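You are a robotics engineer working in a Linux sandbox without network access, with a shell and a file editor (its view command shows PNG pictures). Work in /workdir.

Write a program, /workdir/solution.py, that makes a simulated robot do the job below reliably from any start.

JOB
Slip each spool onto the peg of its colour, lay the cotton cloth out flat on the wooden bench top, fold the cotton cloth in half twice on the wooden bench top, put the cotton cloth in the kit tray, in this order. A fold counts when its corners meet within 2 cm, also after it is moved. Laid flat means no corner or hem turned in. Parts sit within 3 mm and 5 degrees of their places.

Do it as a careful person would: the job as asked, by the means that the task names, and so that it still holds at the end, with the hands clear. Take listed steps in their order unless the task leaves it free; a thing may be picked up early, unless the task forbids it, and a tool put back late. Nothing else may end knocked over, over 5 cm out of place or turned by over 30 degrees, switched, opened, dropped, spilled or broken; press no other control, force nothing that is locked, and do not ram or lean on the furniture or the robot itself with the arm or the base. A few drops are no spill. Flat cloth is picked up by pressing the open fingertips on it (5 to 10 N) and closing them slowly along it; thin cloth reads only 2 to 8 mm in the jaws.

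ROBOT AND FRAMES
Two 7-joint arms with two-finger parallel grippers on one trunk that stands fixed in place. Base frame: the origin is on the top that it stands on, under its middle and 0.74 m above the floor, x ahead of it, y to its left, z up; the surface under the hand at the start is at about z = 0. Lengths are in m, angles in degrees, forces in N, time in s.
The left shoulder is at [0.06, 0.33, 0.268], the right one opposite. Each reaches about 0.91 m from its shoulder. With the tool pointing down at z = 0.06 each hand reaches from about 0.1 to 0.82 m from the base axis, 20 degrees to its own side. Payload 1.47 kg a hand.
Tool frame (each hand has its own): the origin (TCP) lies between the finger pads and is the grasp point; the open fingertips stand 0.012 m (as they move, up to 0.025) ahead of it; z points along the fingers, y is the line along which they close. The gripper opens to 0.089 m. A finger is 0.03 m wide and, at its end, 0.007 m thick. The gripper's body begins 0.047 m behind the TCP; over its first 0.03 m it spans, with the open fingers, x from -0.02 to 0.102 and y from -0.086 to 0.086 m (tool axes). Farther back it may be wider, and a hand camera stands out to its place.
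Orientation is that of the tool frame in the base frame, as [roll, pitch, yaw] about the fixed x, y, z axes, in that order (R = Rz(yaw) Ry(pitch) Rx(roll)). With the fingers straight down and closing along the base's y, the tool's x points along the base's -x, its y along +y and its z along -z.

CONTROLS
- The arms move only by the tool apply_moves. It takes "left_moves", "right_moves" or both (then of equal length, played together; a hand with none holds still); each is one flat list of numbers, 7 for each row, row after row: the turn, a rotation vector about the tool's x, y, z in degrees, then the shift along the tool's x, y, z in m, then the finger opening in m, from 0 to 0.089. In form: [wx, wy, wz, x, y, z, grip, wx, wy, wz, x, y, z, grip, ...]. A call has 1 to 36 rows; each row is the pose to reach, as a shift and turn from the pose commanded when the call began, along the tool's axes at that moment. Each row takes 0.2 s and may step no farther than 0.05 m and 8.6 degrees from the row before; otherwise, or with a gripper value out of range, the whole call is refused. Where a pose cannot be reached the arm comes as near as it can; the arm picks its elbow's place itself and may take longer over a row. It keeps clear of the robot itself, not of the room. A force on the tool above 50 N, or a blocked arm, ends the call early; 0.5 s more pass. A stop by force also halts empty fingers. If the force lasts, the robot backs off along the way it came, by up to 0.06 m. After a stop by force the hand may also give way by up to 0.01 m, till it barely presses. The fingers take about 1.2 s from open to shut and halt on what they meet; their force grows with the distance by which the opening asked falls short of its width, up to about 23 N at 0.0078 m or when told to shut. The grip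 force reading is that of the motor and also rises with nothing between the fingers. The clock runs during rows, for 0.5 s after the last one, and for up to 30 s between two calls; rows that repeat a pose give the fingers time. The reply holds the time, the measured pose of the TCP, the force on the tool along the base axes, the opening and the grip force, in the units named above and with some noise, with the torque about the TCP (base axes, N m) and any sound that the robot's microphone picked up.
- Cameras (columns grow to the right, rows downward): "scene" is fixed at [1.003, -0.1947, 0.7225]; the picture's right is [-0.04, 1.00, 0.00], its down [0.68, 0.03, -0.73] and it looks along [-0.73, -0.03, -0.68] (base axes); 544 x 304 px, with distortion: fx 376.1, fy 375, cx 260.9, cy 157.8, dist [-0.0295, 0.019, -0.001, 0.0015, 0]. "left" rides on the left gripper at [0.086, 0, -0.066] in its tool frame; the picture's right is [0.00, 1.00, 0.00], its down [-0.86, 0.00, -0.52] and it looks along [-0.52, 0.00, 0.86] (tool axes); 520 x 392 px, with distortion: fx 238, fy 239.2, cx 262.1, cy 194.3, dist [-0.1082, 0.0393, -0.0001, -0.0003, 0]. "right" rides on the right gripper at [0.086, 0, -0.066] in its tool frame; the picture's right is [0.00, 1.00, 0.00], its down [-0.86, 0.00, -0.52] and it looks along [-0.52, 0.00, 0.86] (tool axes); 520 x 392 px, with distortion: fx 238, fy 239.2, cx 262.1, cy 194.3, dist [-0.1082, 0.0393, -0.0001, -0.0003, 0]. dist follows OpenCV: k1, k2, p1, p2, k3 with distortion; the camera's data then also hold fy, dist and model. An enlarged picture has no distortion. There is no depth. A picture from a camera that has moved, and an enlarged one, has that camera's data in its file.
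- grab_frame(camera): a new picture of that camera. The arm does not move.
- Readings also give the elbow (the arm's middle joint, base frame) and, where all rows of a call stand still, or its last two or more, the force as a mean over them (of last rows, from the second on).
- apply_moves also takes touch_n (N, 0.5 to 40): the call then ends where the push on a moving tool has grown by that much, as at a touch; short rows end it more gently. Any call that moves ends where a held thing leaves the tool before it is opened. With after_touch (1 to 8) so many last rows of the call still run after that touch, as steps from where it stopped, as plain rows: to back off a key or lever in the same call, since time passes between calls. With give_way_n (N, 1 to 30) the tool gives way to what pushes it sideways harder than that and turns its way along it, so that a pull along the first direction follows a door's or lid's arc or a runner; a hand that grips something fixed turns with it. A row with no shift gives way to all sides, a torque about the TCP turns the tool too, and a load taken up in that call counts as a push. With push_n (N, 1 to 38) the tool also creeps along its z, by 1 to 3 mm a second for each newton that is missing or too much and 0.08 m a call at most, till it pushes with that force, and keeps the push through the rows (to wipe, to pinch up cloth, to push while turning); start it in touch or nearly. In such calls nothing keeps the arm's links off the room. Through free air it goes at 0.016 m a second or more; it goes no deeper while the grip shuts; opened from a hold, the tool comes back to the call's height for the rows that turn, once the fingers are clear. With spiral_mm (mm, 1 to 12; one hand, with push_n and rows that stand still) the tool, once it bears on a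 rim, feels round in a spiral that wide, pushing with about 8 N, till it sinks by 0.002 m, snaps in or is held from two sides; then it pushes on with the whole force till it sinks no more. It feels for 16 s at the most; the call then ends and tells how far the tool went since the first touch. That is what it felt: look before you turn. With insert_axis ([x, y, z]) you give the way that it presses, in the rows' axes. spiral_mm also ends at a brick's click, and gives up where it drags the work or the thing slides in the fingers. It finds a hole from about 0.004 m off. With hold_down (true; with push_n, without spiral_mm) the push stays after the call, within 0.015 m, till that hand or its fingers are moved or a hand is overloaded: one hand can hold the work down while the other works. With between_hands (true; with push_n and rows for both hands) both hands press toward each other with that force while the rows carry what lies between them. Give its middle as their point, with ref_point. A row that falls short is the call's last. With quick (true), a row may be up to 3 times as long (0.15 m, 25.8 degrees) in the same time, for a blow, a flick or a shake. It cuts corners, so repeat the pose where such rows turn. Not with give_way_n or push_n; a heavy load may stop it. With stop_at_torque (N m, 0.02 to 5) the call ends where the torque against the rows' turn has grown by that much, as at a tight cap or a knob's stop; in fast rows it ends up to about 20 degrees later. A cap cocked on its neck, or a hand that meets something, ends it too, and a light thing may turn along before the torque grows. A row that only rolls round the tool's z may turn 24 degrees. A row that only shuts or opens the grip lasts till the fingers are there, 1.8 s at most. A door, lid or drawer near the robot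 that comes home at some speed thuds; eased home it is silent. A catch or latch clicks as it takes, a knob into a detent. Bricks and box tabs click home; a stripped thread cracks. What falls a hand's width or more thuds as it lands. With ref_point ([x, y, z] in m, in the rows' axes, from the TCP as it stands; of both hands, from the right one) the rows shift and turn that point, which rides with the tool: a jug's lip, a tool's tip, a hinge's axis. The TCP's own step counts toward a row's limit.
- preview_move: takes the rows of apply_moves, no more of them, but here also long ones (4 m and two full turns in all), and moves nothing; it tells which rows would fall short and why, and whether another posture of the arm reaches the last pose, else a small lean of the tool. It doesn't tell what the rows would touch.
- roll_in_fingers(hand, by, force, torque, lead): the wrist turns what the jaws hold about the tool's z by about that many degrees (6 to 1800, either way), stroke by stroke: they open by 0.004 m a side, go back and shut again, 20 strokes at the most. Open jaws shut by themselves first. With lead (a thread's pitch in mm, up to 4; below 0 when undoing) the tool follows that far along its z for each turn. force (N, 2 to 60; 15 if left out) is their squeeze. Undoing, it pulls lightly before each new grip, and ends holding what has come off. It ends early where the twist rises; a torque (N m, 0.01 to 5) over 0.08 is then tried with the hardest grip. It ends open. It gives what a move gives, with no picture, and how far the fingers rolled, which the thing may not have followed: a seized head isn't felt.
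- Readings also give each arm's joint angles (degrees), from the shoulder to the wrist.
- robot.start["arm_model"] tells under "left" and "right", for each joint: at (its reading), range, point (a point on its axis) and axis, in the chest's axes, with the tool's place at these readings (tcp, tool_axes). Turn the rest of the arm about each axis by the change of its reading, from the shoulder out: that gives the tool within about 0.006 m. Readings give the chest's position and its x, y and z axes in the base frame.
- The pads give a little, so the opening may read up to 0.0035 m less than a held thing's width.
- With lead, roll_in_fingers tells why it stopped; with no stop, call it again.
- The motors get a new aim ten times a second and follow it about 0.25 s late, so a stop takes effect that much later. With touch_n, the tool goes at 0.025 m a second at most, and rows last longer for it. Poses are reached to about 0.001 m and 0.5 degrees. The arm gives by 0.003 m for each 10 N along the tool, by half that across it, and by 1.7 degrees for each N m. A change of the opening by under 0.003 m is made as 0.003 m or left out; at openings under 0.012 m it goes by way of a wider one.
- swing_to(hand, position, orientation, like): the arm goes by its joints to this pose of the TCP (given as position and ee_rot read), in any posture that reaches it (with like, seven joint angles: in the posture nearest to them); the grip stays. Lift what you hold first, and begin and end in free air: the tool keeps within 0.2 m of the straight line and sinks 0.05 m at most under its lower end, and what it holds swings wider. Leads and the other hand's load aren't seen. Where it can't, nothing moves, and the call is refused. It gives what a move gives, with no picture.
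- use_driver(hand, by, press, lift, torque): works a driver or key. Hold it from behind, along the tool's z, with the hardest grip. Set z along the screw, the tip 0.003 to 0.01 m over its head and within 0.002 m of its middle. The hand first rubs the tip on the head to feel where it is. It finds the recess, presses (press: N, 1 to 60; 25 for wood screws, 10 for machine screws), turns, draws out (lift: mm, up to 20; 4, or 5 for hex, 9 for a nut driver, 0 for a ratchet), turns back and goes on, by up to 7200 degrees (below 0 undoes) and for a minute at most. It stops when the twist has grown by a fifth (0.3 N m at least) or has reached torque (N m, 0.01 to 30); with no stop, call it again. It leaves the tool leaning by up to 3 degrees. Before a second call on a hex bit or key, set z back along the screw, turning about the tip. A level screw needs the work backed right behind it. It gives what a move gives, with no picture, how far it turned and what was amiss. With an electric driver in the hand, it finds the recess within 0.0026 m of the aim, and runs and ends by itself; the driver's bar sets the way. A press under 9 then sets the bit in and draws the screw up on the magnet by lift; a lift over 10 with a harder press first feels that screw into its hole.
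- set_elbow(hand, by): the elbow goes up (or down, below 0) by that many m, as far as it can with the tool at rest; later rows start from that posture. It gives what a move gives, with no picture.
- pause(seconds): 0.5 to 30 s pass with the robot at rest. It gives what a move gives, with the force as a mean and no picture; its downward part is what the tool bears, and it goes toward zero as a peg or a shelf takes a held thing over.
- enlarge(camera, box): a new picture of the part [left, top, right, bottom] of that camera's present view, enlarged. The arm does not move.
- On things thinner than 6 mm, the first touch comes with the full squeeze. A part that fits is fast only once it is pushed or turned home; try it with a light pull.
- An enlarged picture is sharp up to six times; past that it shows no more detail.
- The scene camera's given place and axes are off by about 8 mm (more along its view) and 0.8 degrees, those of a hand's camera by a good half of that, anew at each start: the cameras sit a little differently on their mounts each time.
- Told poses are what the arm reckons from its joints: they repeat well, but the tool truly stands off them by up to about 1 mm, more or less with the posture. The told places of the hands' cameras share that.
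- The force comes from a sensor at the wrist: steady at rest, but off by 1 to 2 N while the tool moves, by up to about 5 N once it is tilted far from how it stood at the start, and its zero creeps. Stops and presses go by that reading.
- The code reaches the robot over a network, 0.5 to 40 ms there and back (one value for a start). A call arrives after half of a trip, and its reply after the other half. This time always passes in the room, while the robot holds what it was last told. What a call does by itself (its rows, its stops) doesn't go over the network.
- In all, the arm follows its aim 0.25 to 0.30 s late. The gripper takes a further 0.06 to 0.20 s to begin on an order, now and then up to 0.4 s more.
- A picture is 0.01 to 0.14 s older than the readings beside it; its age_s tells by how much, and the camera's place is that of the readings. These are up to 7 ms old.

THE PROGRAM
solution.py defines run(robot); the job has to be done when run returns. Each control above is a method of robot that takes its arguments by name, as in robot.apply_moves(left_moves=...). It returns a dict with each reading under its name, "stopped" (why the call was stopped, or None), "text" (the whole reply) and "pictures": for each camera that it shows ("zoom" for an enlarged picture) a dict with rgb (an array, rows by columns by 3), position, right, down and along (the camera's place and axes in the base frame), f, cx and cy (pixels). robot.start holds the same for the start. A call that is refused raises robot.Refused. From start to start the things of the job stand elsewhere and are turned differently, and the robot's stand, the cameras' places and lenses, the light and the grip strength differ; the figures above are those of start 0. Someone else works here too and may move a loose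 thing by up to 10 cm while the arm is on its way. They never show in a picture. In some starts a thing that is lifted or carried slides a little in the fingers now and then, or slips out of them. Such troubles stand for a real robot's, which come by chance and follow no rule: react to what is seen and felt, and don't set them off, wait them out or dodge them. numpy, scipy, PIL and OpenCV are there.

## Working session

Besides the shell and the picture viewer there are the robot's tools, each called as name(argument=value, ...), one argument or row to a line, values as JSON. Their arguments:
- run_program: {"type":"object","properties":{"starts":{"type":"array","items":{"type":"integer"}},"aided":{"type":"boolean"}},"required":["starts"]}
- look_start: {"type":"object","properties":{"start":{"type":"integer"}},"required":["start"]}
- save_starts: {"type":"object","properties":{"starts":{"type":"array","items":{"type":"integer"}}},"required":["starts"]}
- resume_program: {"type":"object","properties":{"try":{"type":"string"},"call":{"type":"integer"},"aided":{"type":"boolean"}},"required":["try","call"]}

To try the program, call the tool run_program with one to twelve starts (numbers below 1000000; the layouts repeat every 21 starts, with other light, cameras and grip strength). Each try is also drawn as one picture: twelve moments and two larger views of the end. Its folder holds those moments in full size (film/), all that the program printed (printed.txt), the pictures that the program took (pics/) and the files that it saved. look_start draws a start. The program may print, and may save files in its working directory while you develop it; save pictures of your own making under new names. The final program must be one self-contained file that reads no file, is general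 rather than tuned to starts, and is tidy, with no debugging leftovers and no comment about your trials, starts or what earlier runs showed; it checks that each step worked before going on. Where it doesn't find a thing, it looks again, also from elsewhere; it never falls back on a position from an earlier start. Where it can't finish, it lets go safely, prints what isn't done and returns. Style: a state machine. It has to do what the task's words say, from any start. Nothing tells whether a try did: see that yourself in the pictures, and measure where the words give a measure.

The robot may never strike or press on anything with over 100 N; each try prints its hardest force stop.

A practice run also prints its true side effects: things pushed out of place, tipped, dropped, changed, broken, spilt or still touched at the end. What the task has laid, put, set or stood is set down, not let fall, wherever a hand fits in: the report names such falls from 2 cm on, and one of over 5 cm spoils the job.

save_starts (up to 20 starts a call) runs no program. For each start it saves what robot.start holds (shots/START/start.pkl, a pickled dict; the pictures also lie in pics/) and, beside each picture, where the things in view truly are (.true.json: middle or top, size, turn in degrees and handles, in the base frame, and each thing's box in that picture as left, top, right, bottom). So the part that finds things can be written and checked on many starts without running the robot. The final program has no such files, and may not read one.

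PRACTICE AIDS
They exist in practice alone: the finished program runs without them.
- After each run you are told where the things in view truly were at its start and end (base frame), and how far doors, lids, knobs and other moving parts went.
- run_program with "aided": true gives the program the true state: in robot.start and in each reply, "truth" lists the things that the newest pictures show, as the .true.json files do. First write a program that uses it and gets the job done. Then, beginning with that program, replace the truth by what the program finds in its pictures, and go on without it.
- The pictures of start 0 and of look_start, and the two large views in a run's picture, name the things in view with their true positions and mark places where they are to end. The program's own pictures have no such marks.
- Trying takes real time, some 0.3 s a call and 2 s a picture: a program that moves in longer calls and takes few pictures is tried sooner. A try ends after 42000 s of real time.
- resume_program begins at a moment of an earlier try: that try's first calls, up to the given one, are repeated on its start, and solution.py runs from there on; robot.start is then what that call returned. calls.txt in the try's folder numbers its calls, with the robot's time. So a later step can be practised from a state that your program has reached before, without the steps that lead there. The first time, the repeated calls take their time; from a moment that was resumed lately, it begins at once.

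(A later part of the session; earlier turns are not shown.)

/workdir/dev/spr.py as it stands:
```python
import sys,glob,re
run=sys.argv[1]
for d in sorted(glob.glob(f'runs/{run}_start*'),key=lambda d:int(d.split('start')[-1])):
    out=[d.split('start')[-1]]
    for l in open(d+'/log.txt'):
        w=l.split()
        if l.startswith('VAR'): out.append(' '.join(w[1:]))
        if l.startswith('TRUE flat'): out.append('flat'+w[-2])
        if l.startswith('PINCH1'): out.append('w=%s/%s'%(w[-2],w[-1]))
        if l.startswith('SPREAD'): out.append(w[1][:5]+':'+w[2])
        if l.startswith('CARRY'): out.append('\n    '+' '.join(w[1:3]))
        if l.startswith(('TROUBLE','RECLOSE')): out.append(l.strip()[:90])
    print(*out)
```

```bash
cd /workdir; python3 dev/spr.py 017; grep -h WHY runs/017*/log.txt | head -30
```

```text
20 0.07 flat0.99 fold1:16 w=0.0056/17.0 w=0.0036/13.9 down:24 fold2:29 
    D4_0 0.008 w=0.0048/3.8 w=0.0024/8.9 down:155 carri:155 
    D8_30 0.015 TROUBLE no safe path   File "solution.py", line 558, in run
41 0.076 flat0.98 fold1:16 w=0.0035/27.8 w=0.0043/28.2 down:56 fold2:56 
    D4_0 0.015 w=0.0032/8.6 w=0.0032/28.4 down:75 carri:72 
    D8_30 0.022 TROUBLE no safe path   File "solution.py", line 558, in run
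62 0.07 flat0.99 fold1:17 w=0.0048/2.9 w=0.0121/26.2 down:91 fold2:106 
    D4_0 0.022 TROUBLE no safe path   File "solution.py", line 558, in run
83 0.076 flat0.97 fold1:8 w=0.0044/27.3 w=0.0028/26.4 down:36 fold2:40 
    D4_30 0.008 w=0.0021/27.1 w=0.0037/3.2 down:60 carri:59 
    D8_0 0.015 w=0.0028/8.1 w=0.0039/26.7 down:72 carri:71 
    D4_30 0.022 TROUBLE no safe path   File "solution.py", line 558, in run
104 0.07 flat1.0 fold1:15 w=0.0059/16.4 w=0.0032/28.0 down:32 fold2:27 
    D4_30 0.015 RECLOSE w=0.0032/27.4 w=0.0028/28.1 down:71 carri:69 
    D8_0 0.022 TROUBLE no safe path   File "solution.py", line 558, in run
125 0.076 flat0.99 fold1:15 w=0.0029/28.3 w=0.004/28.0 down:38 fold2:38 
    D4_30 0.022 TROUBLE no safe path   File "solution.py", line 558, in run
146 0.07 flat1.0 fold1:16 w=0.0032/27.7 w=0.0032/12.1 down:75 fold2:76 
    D8_0 0.008 w=0.0027/7.0 w=0.0/22.4 down:106 carri:108 
    D4_30 0.015 w=0.0032/28.2 w=0.002/27.7 down:311 carri:315 
    D8_0 0.022 w=0.0053/20.1 w=0.002/27.9 down:292 carri:295
167 0.076 flat0.99 fold1:16 w=0.0065/15.0 w=0.0036/3.8 down:35 fold2:36 
    D8_0 0.015 w=0.0036/22.0 w=0.0031/21.8 down:38 carri:38 
    D4_30 0.022 TROUBLE no safe path   File "solution.py", line 558, in run
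188 0.07 flat0.99 fold1:14 w=0.0031/21.7 w=0.0037/8.5 down:38 fold2:37 
    D8_0 0.022 w=0.0028/11.2 w=0.0025/9.0 down:150 carri:146 
    D4_30 0.008 w=0.0025/22.0 w=0.0019/22.0 down:168 carri:166 
    D8_0 0.015 w=0.004/7.9 w=0.0019/22.1 down:136 carri:130
209 0.076 flat0.97 fold1:11 w=0.0023/27.9 w=0.0029/28.6 down:39 fold2:38 
    D8_30 0.008 w=0.0036/4.9 w=0.0016/27.9 down:126 carri:125 
    D4_0 0.015 w=0.0048/27.6 w=0.0036/5.1 down:172 carri:168 
    D8_30 0.022 w=0.0023/6.3 w=0.0032/5.0 down:214 carri:218
230 0.07 flat0.99 fold1:14 w=0.0125/24.7 w=0.0032/9.0 down:23 fold2:23 
    D8_30 0.015 w=0.0026/28.2 w=0.0029/5.2 down:256 carri:255 
    D4_0 0.022 TROUBLE no safe path   File "solution.py", line 558, in run
251 0.076 flat0.99 fold1:15 w=0.0063/12.4 w=0.0036/2.8 down:35 fold2:34 
    D8_30 0.022 TROUBLE no safe path   File "solution.py", line 558, in run
WHY ('gap', np.float64(-0.021), 'arms', np.float64(-0.021), [23, 24], 'wall', [np.float64(0.165), np.float64(0.165)], [[0.53, -0.01, 0.03], [0.53, -0.14, 0.03]])
WHY ('gap', np.float64(-0.015), 'arms', np.float64(-0.015), [23, 24], 'wall', [np.float64(0.165), np.float64(0.165)], [[0.41, 0.06, 0.03], [0.52, -0.03, 0.03]])
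WHY ('gap', np.float64(-0.023), 'arms', np.float64(-0.023), [23, 24], 'wall', [np.float64(0.165), np.float64(0.165)], [[0.53, -0.01, 0.03], [0.55, -0.14, 0.03]])
WHY ('gap', np.float64(-0.004), 'arms', np.float64(-0.004), [23, 24], 'wall', [np.float64(0.165), np.float64(0.165)], [[0.54, -0.01, 0.03], [0.54, -0.15, 0.03]])
WHY ('gap', np.float64(-0.004), 'arms', np.float64(-0.004), [23, 24], 'wall', [np.float64(0.165), np.float64(0.165)], [[0.51, -0.0, 0.03], [0.52, -0.15, 0.03]])
WHY ('gap', np.float64(-0.007), 'arms', np.float64(-0.007), [23, 24], 'wall', [np.float64(0.165), np.float64(0.165)], [[0.41, 0.07, 0.03], [0.51, -0.03, 0.03]])
WHY ('gap', np.float64(-0.011), 'arms', np.float64(-0.011), [23, 24], 'wall', [np.float64(0.165), np.float64(0.165)], [[0.52, -0.0, 0.03], [0.54, -0.15, 0.03]])
WHY ('gap', np.float64(-0.001), 'arms', np.float64(-0.001), [23, 24], 'wall', [np.float64(0.165), np.float64(0.165)], [[0.4, 0.08, 0.03], [0.53, 0.0, 0.03]])
WHY ('gap', np.float64(-0.016), 'arms', np.float64(-0.016), [23, 24], 'wall', [np.float64(0.165), np.float64(0.165)], [[0.48, 0.02, 0.03], [0.55, -0.1, 0.03]])
```

```bash
cd /workdir; cat dev/e12.py; cat dev/hooks.py
```

```text
def pick_yaw(g,h,q,closing,q2=None,turn=0):
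    def cost(y):
        a=wrap(y-g.arm[h].azimuth(q)-180)
        return abs(a) if q2 is None else max(abs(a),abs(a+turn-wrap(g.arm[h].azimuth(q2)-g.arm[h].azimuth(q))))
    return min((closing+90,closing-90),key=cost)
def pinch(g, spots, op, force=7, least=0.0014, lean=(0,0), z=0.031, lift=True):
    g.go({h:[dict(p=[*q,0.10],yaw=y,grip=op,lean=(0,0),ease=True),dict(z=z+0.014,lean=lean),dict(z=z)] for h,(q,y) in spots.items()})
    g.move({h:[dict(rows=4+int(force/6)),dict(grip=0.0)] for h in spots},push_n=force)
    if max(g.width(h) for h in spots)>0.02: log('RECLOSE'); g.move({h:[dict(rows=2,grip=g.width(h)),dict(grip=0.0)] for h in spots},push_n=force)
    w0=[g.width(h) for h in spots]; f0=[g.squeeze(h) for h in spots]
    g.move({h:dict(by=[0,0,0.012+force*0.0003],grip=0.0,rows=2) for h in spots})
    log('PINCH',''.join(h[0] for h in spots),round(op,3),force,'w0',w0,f0,'w',[g.width(h) for h in spots],[g.squeeze(h) for h in spots])
    return [h for h in spots if g.width(h)<least]
def unpinch(g,hs,op):
    g.move({h:[dict(z=0.029)] for h in hs})
    g.move({h:[dict(rows=3),dict(grip=op+0.004,rows=3)] for h in hs},push_n=3)
    g.move({h:[dict(z=0.08,ease=True)] for h in hs})
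def stretch(g):
    g.move({'left':dict(by=[0,0.09,0],ease=True)},touch_n=1.2)
    w=g.position('left')[1]-g.position('right')[1]; log('span',w); show('taut')
    return w-0.003
def lay(g, yc, x0, x1, yaws, span, mode, top=0.355):
    s=np.sign(x1-x0); xm=0.40+0.12*(s<0)
    g.go({h:[dict(z=0.10,ease=True),dict(p=[xm,yc+SIDE[h]*span/2,top+0.02],yaw=yaws[h],lean=(0,0),ease=True)] for h in HANDS})
    w=stretch(g)
    P=lambda h,x,z:[x,yc+SIDE[h]*w/2,z]
    ln=(22*s,0) if mode in (2,3) else (0,0); zf=0.028 if mode in (2,3) else 0.029; dx=-s*0.009*(mode in (2,3))
    end=lambda h:([dict(p=P(h,x1+dx+s*0.012,0.085),lean=ln,step=0.035,ease=True),dict(p=P(h,x1+dx+s*0.012,0.065),lean=ln,step=0.02,ease=True),dict(p=P(h,x1+dx-s*0.022,zf),lean=ln,step=0.016,ease=True)] if mode in (1,3) else
                  [dict(p=P(h,x1+dx-s*0.005,0.075),lean=ln,step=0.035,ease=True),dict(p=P(h,x1+dx-s*0.005,zf),lean=ln,step=0.02,ease=True)])
    g.go({h:[dict(p=P(h,x0,top+0.01),lean=(0,0),step=0.025,ease=True),dict(rows=6),dict(p=P(h,x0+s*0.02,top-0.02),lean=(0,0),step=0.02,ease=True),dict(p=P(h,x0+s*0.07,top-0.05),lean=(0,0),step=0.025,ease=True)]+end(h) for h in HANDS})
    show('down')
    g.move({h:[dict(grip=0.02 if mode in (2,3) else 0.04,by=[s*0.008,0,0.002],rows=2),dict(by=[0,0,0.04]),dict(z=0.10,lean=(0,0),ease=True),dict(p=P(h,0.42,0.2),lean=(0,0),ease=True)] for h in HANDS})
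def view(g,tag,yc):
    g.go({'left':dict(p=[0.40,yc+0.36,0.28],lean=(0,0),yaw=180,ease=True),'right':dict(p=[0.385,yc,0.40],yaw=180,lean=(16,0),ease=True,grip=0.06)})
    zoom(g,'right',[110,10,410,236],tag); show(tag)
    g.go({'right':dict(p=[0.43,yc-0.17,0.25],lean=(0,0),ease=True),'left':dict(p=[0.43,yc+0.2,0.25],ease=True)})
    for h in HANDS: g.level(h)
def ends(s):
    c=tcorners(); order=np.argsort(-s*c[:,0]); lead=order[:2][np.argsort(-c[order[:2],1])]; rest=order[2:][np.argsort(-c[order[2:],1])]
    return c[lead][:,:2],c[rest][:,:2]
def smooth(g,s,force):
    lead,rest=ends(s); e=unit(rest[0]-rest[1]); n=perp(e); n*=s*np.sign(n[0])
    start={h:lead[i]-n*0.013-e*SIDE[h]*0.016 for i,h in enumerate(HANDS)}
    goal={h:rest[i]+n*(0.35-0.013+0.012)-e*SIDE[h]*(0.016-0.008) for i,h in enumerate(HANDS)}
    log('smooth',{h:(goal[h]-start[h]).round(3).tolist() for h in HANDS})
    lean={h:g.arm[h].ease(np.array([*goal[h],0.03,180,0,0,0]),21)[4:6] for h in HANDS}
    g.go({h:[dict(tip=[*start[h],0.05],yaw=180,grip=0.006,lean=lean[h],ease=True),dict(tip=[*start[h],0.007],lean=lean[h],step=0.03)] for h in HANDS})
    g.move({h:[dict(rows=4),dict(by=[*(goal[h]-start[h]),0],step=0.008,rows=3)] for h in HANDS},push_n=force)
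    g.move({h:[dict(by=[0,0,0.02]),dict(z=0.10,ease=True),dict(p=[0.42,g.position(h)[1],0.2],lean=(0,0),ease=True)] for h in HANDS})
def spot(op,c,hem,side,extra=0):
    return c[:2]+hem*(0.014+extra)+side*(op/2+0.005+extra),bearing(side)

def spread(tag):
    c=tcorners(); d=max(dist(a,b) for a in c for b in c); log('SPREAD',tag,round(d*1000)); show(tag); return d
def pinch1(g,h,q,closing,op,force,tilt=(0,0),shift=None,ztip=0.014):
    y=pick_yaw(g,h,q,closing)
    g.go({h:[dict(p=[*q,0.10],yaw=y,grip=op,lean=(0,0),ease=True),dict(tip=[*q,ztip+0.015],lean=tilt),dict(tip=[*q,ztip],lean=tilt)]})
    if shift is None: g.move({h:[dict(rows=5+int(force/6)),dict(grip=0.0)]},push_n=force)
    else:
        n=int(op/0.012)
        g.move({h:[dict(rows=5+int(force/6)),dict(grip=0.0,by=[*shift,0],rows=n),dict(rows=2)]},push_n=force)
    for _ in range(2):
        if g.width(h)>0.018: log('RECLOSE',g.width(h)); g.move({h:[dict(rows=2,grip=g.width(h)),dict(grip=0.0)]},push_n=force)
    w0,f0=g.width(h),g.squeeze(h)
    g.move({h:dict(by=[0,0,0.012+force*0.0003],grip=0.0,rows=2)})
    log('PINCH1',op,force,'w0',w0,f0,'w',g.width(h),g.squeeze(h))
    return y
def draglay(g,h,end,t,L,long,lean,zf=0.031):
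    P=lambda s,hh:[*(end-t*s),zf+hh]
    if long: path=[(L+0.17,L+0.025),(L-0.03,L-0.035),(L*0.45,L*0.55),(0.025,0.03),(0,0)]
    else: path=[(L+0.045,L+0.025),(L-0.03,L-0.01),(L*0.5,L*0.72),(0.03,L*0.3),(0,0)]
    lns=[0,0,0.4*lean,lean,lean]
    g.go({h:[dict(z=zf+L+0.03,step=0.03,lean=(0,0),ease=True),dict(p=P(*path[0]),step=0.03,lean=(0,0),ease=True),dict(rows=4)]}); show('hanging')
    g.go({h:[dict(p=P(*p),lean=t*l,step=0.022,ease=True) for p,l in list(zip(path,lns))[1:]]})
def duo(mid,phi,span,z,lean=(0,0),splay=4,flip={'left':0,'right':0},key='p',**kw):
    d=towards(phi)
    return {h:dict({key:[*(mid+SIDE[h]*d*span/2),z]},yaw=phi+180*(h=='left')+flip[h],lean=np.array(lean)-SIDE[h]*splay*d,**kw) for h in HANDS}
def chain(*steps): return {h:[s[h] for s in steps] for h in HANDS}
def pinch2(g,mid,phi,span,op,force,tilt=(0,0),shift=None,ztip=0.014,splay=4,**k):
    g.go({h:dict(w,p=[mid[0],mid[1]+SIDE[h]*0.17,0.2]) for h,w in duo(mid,phi,span,0.2,grip=op,ease=True,**k).items()})
    for h in HANDS: g.level(h)
    g.go(chain(duo(mid,phi,span+0.03,0.12,grip=op,splay=splay+3,**k),duo(mid,phi,span,ztip+0.015,tilt,key='tip',splay=splay,**k),duo(mid,phi,span,ztip,tilt,key='tip',splay=splay,**k)))
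    if shift is None: g.move({h:[dict(rows=5+int(force/6)),dict(grip=0.0)] for h in HANDS},push_n=force)
    else: g.move({h:[dict(rows=5+int(force/6)),dict(grip=0.0,by=[*shift,0],rows=int(op/0.012)),dict(rows=2)] for h in HANDS},push_n=force)
    for _ in range(2):
        if max(g.width(h) for h in HANDS)>0.018: log('RECLOSE'); g.move({h:[dict(rows=2,grip=g.width(h)*(g.width(h)>0.018)),dict(grip=0.0)] for h in HANDS},push_n=force)
    g.move({h:dict(by=[0,0,0.012+force*0.0003],grip=0.0,rows=2) for h in HANDS})
    for h in HANDS: log('PINCH1',op,force,'w',g.width(h),g.squeeze(h))
def lay2(g,m0,ph0,end,ph,t,span,hang,lean,zf=0.028,slope=0.26,**kw):
    z0=hang+0.0245; run_in=hang-0.01+0.027/slope; start=end-t*run_in; top=z0+0.015; n=1+int(abs(ph-ph0)/15)
    g.go(chain(duo(m0,ph0,span,top+0.015,step=0.025,ease=True,**kw),*[duo(m0+(start-m0)*(k/n)**2,ph0+(ph-ph0)*k/n,span,top+0.015,step=0.025,ease=True,**kw) for k in range(1,n+1)],duo(start,ph,span,top,ease=True,rows=5,**kw))); show('hanging')
    path=[(hang-0.01,z0-0.012,0),(0.55*hang,0.0245+0.65*hang,0.3),(0.015,zf+0.02,1),(0,zf,1)]
    g.go(chain(*[duo(end-t*s,ph,span,hh,t*lean*k,step=0.022,ease=k<0.3,**kw) for s,hh,k in path]))
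def view2(g,tag,c):
    for h in ('left','right'):
        away=dict(by=[0,SIDE[h]*0.10,0.06],lean=(0,0),ease=True)
        if g.can({h:away}): g.go({h:away})
    for h in HANDS: g.level(h)
    g.go({'left':dict(p=[0.40,c[1]+0.40,0.28],lean=(0,0),yaw=180,ease=True),'right':dict(p=[0.385,c[1],0.36],yaw=180,lean=(16,0),ease=True,grip=0.06)})
    zoom(g,'right',[110,10,410,236],tag); show(tag)
    g.go({'right':dict(p=[0.43,c[1]-0.17,0.25],lean=(0,0),ease=True)})
    for h in HANDS: g.level(h)
def run(robot):
    g = Rig(robot); g.right_edge=-0.52
    for h in HANDS:
        P=np.array([0.40,0.3*SIDE[h],0.30,180,0,0,OPEN]); g.swing(h,P,g.posture(h,P))
    V=(START//21)%12; mode=2; sf=4; op=0.05; f2=10; op2=(0.07,0.076)[V%2]; ins=0.014; slope=0.26; f2=9; rel=0; log('VAR',op2); yc=-0.07
    try:
        yaws={}
        for h,k,hem,side in (('right',2,62,148),('left',3,12,-78)):
            if h=='left': g.go({h:dict(p=[0.35,0.0,0.22],lean=(0,0),yaw=120)})
            turn=wrap(180-side)
            for att in range(3):
                q,cl=spot(op+0.005*att,tcorners()[k],towards(hem),towards(side),0.004*att)
                y=pick_yaw(g,h,q,cl,np.array([0.4,yc+SIDE[h]*0.15]),turn)+180*(h=='right'); yaws[h]=y+turn
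                if not pinch(g,{h:(q,y)},op+0.005*att): break
                unpinch(g,[h],op)
            else: raise Trouble('no grip')
            if h=='right': g.go({h:dict(by=[0.01,-0.005,0.01])})
        lay(g,yc,0.225,0.555,yaws,0.27,mode); s=1
        expect(g,[[0.25,0.1,0],[0.25,-0.245,0],[0.58,-0.245,0],[0.58,0.1,0]])
        for h in HANDS: g.level(h)
        smooth(g,1,sf); show('laid1s')
        for s2 in (-1,1):
            if tcloth()['lies_open']>0.94: break
            s=s2
            for att in range(2):
                lead,rest=ends(s); e=unit(lead[0]-lead[1]); n=perp(e); n*=-s*np.sign(n[0]); spots={}; yaws={}
                for i,h in enumerate(HANDS):
                    q,cl=spot(op+0.005*att,lead[i],-e*SIDE[h],n,0.004*att); y=bearing(e); spots[h]=(q,y); yaws[h]=90
                if not pinch(g,spots,op+0.005*att): break
                unpinch(g,HANDS,op)
            else: raise Trouble('no grip')
            if s<0: lay(g,yc,0.615,0.28,yaws,0.29,mode)
            else: lay(g,yc,0.225,0.555,yaws,0.29,mode)
            for h in HANDS: g.level(h)
            smooth(g,s,sf); show('laid2s')
        show('flat'); op=0.045
        for h in HANDS: g.level(h)
        for att in range(2):
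            lead,rest=ends(s); e=unit(rest[0]-rest[1]); n=perp(e); n*=s*np.sign(n[0]); spots={}; yaws={}
            for i,h in enumerate(HANDS):
                q=rest[i]+n*0.175-e*SIDE[h]*0.015; spots[h]=(q,bearing(e)+180); yaws[h]=90
            if not pinch(g,spots,op+0.005*att): break
            unpinch(g,HANDS,op)
        else: raise Trouble('no grip')
        w=dist(spots['left'][0],spots['right'][0])-0.003; m0=(spots['left'][0]+spots['right'][0])/2; ph0=bearing(spots['left'][0]-spots['right'][0])
        t=towards(15); centre=np.array([0.45,-0.08])
        lay2(g,m0,ph0,centre+t*0.0875,105,t,w,0.155,-20,flip={'left':0,'right':180},splay=0,slope=0.3)
        g.move({h:[dict(grip=0.02),dict(by=[*(t*0.035),0.008],rows=3),dict(z=0.12,lean=(0,0),ease=True)] for h in HANDS})
        d=towards(105); expect(g,[[*(centre-t*0.0875+d*0.175*k),0] for k in (1,-1,-1,1)])
        show('fold1'); c=tcorners(); log('SPREAD fold1',round(1000*max(sorted(dist(a,b) for i,a in enumerate(c) for b in c[:i])[:2])))
        c=tcorners()[:,:2]; order=np.argsort(-c@d); e=unit(c[order[:2]].mean(0)-c[order[2:]].mean(0)); n=-perp(e); m0=c.mean(0)+n*0.0865
        ph=bearing(n); w=0.173-2*ins; fl={'left':0,'right':180}
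        for att in range(2):
            pinch2(g,m0,ph,w-0.008,op2,f2,ztip=0.009,splay=11,flip=fl)
            if g.width('right')>0.0027 or type(robot).__name__=='Fake' or att: break
            g.move(duo(m0,ph,w-0.008,0.006,key='tip',splay=11,flip=fl))
            g.move({h:[dict(rows=3),dict(grip=0.089,rows=3)] for h in HANDS},push_n=3)
            g.move(duo(m0,ph,w+0.02,0.12,splay=13,flip=fl)); op2=0.089; show('again')
        t=towards(110); centre=np.array([0.41,-0.04]); ph2=110
        lay2(g,m0,ph,centre+t*(0.0875-op2/2+0.02),20,t,w-0.002,0.175-op2/2,-20,zf=0.031,splay=13,slope=slope,flip=fl); spread('down')
        g.move({h:[dict(grip=0.025),dict(by=[*(t*0.05),0.008],rows=4),dict(z=0.12,lean=-SIDE[h]*towards(20)*14)] for h in HANDS})
        expect(g,[[*(centre+towards(20)*0.0875*a+t*0.0875*b),0] for a,b in ((1,1),(1,-1),(-1,-1),(-1,1))])
        view2(g,'fold2',centre); spread('fold2')
        for trial in range(3):
            depth=(0.008,0.015,0.022)[(V+trial)%3]; op3=min(2*(depth+0.015)+0.016,0.089); f3=(4,8)[(V//6+trial)%2]; tw=(0,30)[(V//3+trial)%2]
            c=np.array(tcloth()['corners'])[:,:2]; mid=c.mean(0); dirs=[unit(c[(i+1)%4]-c[i]) for i in range(4)]
            a=np.radians([bearing(d)-ph2 for d in dirs]); th=np.degrees(np.angle(np.exp(4j*a).sum()))/4
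            e=towards(ph2+th); t=-perp(e)
            front=c[np.argsort(c@t)[2:]]; front=front[np.argsort(front@e)]; ph=bearing(front[1]-front[0]); e=towards(ph); t=-perp(e)
            wide=dist(*front); w=wide-1.414*depth; m0=front.mean(0)-t*0.707*depth
            log('CARRY','D%d_%d'%(f3,tw),depth,'t',round(bearing(t)),'wide',round(wide,3))
            fd={'left':-45,'right':45}
            pinch2(g,m0,ph,w,op3,f3,ztip=0.005,splay=3,flip=fd)
            g.move({h:dict(by=[0,0,0.02],step=0.015) for h in HANDS}); frame(g,'right','pinch%d'%(3+trial)); frame(g,'left','pinch%d'%(3+trial)); show('lifted')
            fd={'left':-45-tw,'right':45+tw}
            ph2=(70,90,70)[trial]; t=towards(ph2-90); hang=0.175-0.025
            centre=np.array([0.45,-0.08]); lay2(g,m0,ph,centre+t*(0.0875-0.707*depth),ph2,t,w,hang,(10,0,-10)[(V//2+trial)%3],zf=0.032,splay=4+tw/5,flip=fd); spread('down')
            g.move({h:[dict(grip=0.045,rows=3),dict(by=[*(t*0.015),0.02],rows=2),dict(z=0.12,lean=-SIDE[h]*towards(ph2)*8)] for h in HANDS})
            expect(g,[[*(centre+towards(ph2)*0.0875*a+t*0.0875*b),0] for a,b in ((1,1),(1,-1),(-1,-1),(-1,1))])
            view2(g,'fold%d'%(3+trial),centre); spread('carried')
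    except Trouble as e:
        import traceback; log('TROUBLE',e,traceback.format_exc().split('\n')[1])
    log('real',time.time()-Dev.t0)

# ---- development hooks (not part of the final program)
import os, pickle, time
START = int(os.getcwd().split('start')[-1].split('_')[0])
_LOG = open('log.txt', 'w')
def log(*a): print(*a, file=_LOG, flush=True)
print_ = print
class Dev: t = 0; texts = 0; n = 0; truth = None; t0 = time.time(); tag = ''
def tcloth():
    for t in Dev.truth or []:
        if 'cloth' in t['name']: return t
def tcorners(): return np.array(tcloth()['own_corners'])
def show(tag=''):
    c = tcloth()
    log('TRUE', tag, 'call', Dev.n, c and ' '.join(','.join(str(int(round(x*1000))) for x in p) for p in c['own_corners']), c and c['lies_open'], c and c['top_z'])
_call = Rig.call
def _logged(self, control, **kw):
    if Dev.n == 0: Dev.truth = self.robot.start.get('truth')
    r = _call(self, control, **kw)
    Dev.n += 1
    if r.get('truth'): Dev.truth = r['truth']
    if r.get('pictures'):
        for name, pic in r['pictures'].items():
            pickle.dump(dict(pic=pic, cam=kw.get('camera'), truth=Dev.truth, r={k: v for k, v in self.now.items() if k not in ('pictures', 'truth', 'text', 'arm_model')}), open(f"k{Dev.n:03d}_{Dev.tag}_{name[0]}{kw.get('camera')}.pkl", 'wb'))
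    elif 'left_position' in r:
        opt = ' '.join(f'{k}={v}' for k, v in kw.items() if k not in ('left_moves', 'right_moves', 'like', 'position', 'orientation', 'hand'))
        if control=='apply_moves' and r['time_s']-Dev.t>3+0.2*len(kw.get('left_moves') or kw.get('right_moves'))/7 and Dev.texts<0 and 'touch_n' not in kw: Dev.texts+=1; log('TEXT',r.get('text','')[:1500])
        Dev.t=r['time_s']
        for h in HANDS:
            if h + '_moves' in kw or kw.get('hand') == h:
                log(f"  [{Dev.n}] t={r['time_s']} {h[0]} p={self.position(h).round(4).tolist()} o={[round(x) for x in self.pose(h)[3:6]]} F={r[h+'_force']} w={self.width(h)} gf={self.squeeze(h)} j={[round(x) for x in self.joints(h)]} {opt} {'STOP '+r['stopped'][11:90] if r['stopped'] else ''}")
    return r
Rig.call = _logged
def expect(g, corners):
    if type(g.robot).__name__ == 'Fake':
        tcloth()['own_corners'] = tcloth()['corners'] = corners; tcloth()['lies_open'] = 0.9
def frame(g,cam,tag): Dev.tag=tag; return g.call('grab_frame',camera=cam)['pictures'][cam]
def zoom(g,cam,box,tag): Dev.tag=tag; return g.call('enlarge',camera=cam,box=box)['pictures']['zoom']
_inv, _gap, _move = Arm.inverse, Rig.gap, Rig.move
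def _inv2(self, q, position, rot, steps=12):
    r = _inv(self, q, position, rot, steps)
    if r is None: Dev.why = ('IK', self.hand, np.round(position, 3).tolist(), np.round(rot[:, 2], 2).tolist(), np.round(q).tolist())
    return r
def _gap2(self, balls):
    v = _gap(self, balls)
    if v < 0:
        R = Arm.RADII; D = np.linalg.norm(balls['left'][:, None] - balls['right'], axis=2) - R[:, None] - R
        Dev.why = ('gap', round(v, 3), 'arms', round(D.min(), 3), [int(i) for i in np.unravel_index(D.argmin(), D.shape)], 'wall', [round((b[:, 0] - R).min() - Rig.REAR_LIMIT, 3) for b in balls.values()], [b[-1].round(2).tolist() for b in balls.values()])
    return v
def _move2(self, ways, **o):
    try: return _move(self, ways, **o)
    except Trouble as e:
        if 'safe' in str(e): log('WHY', Dev.why)
        raise
Arm.inverse, Rig.gap, Rig.move = _inv2, _gap2, _move2
```

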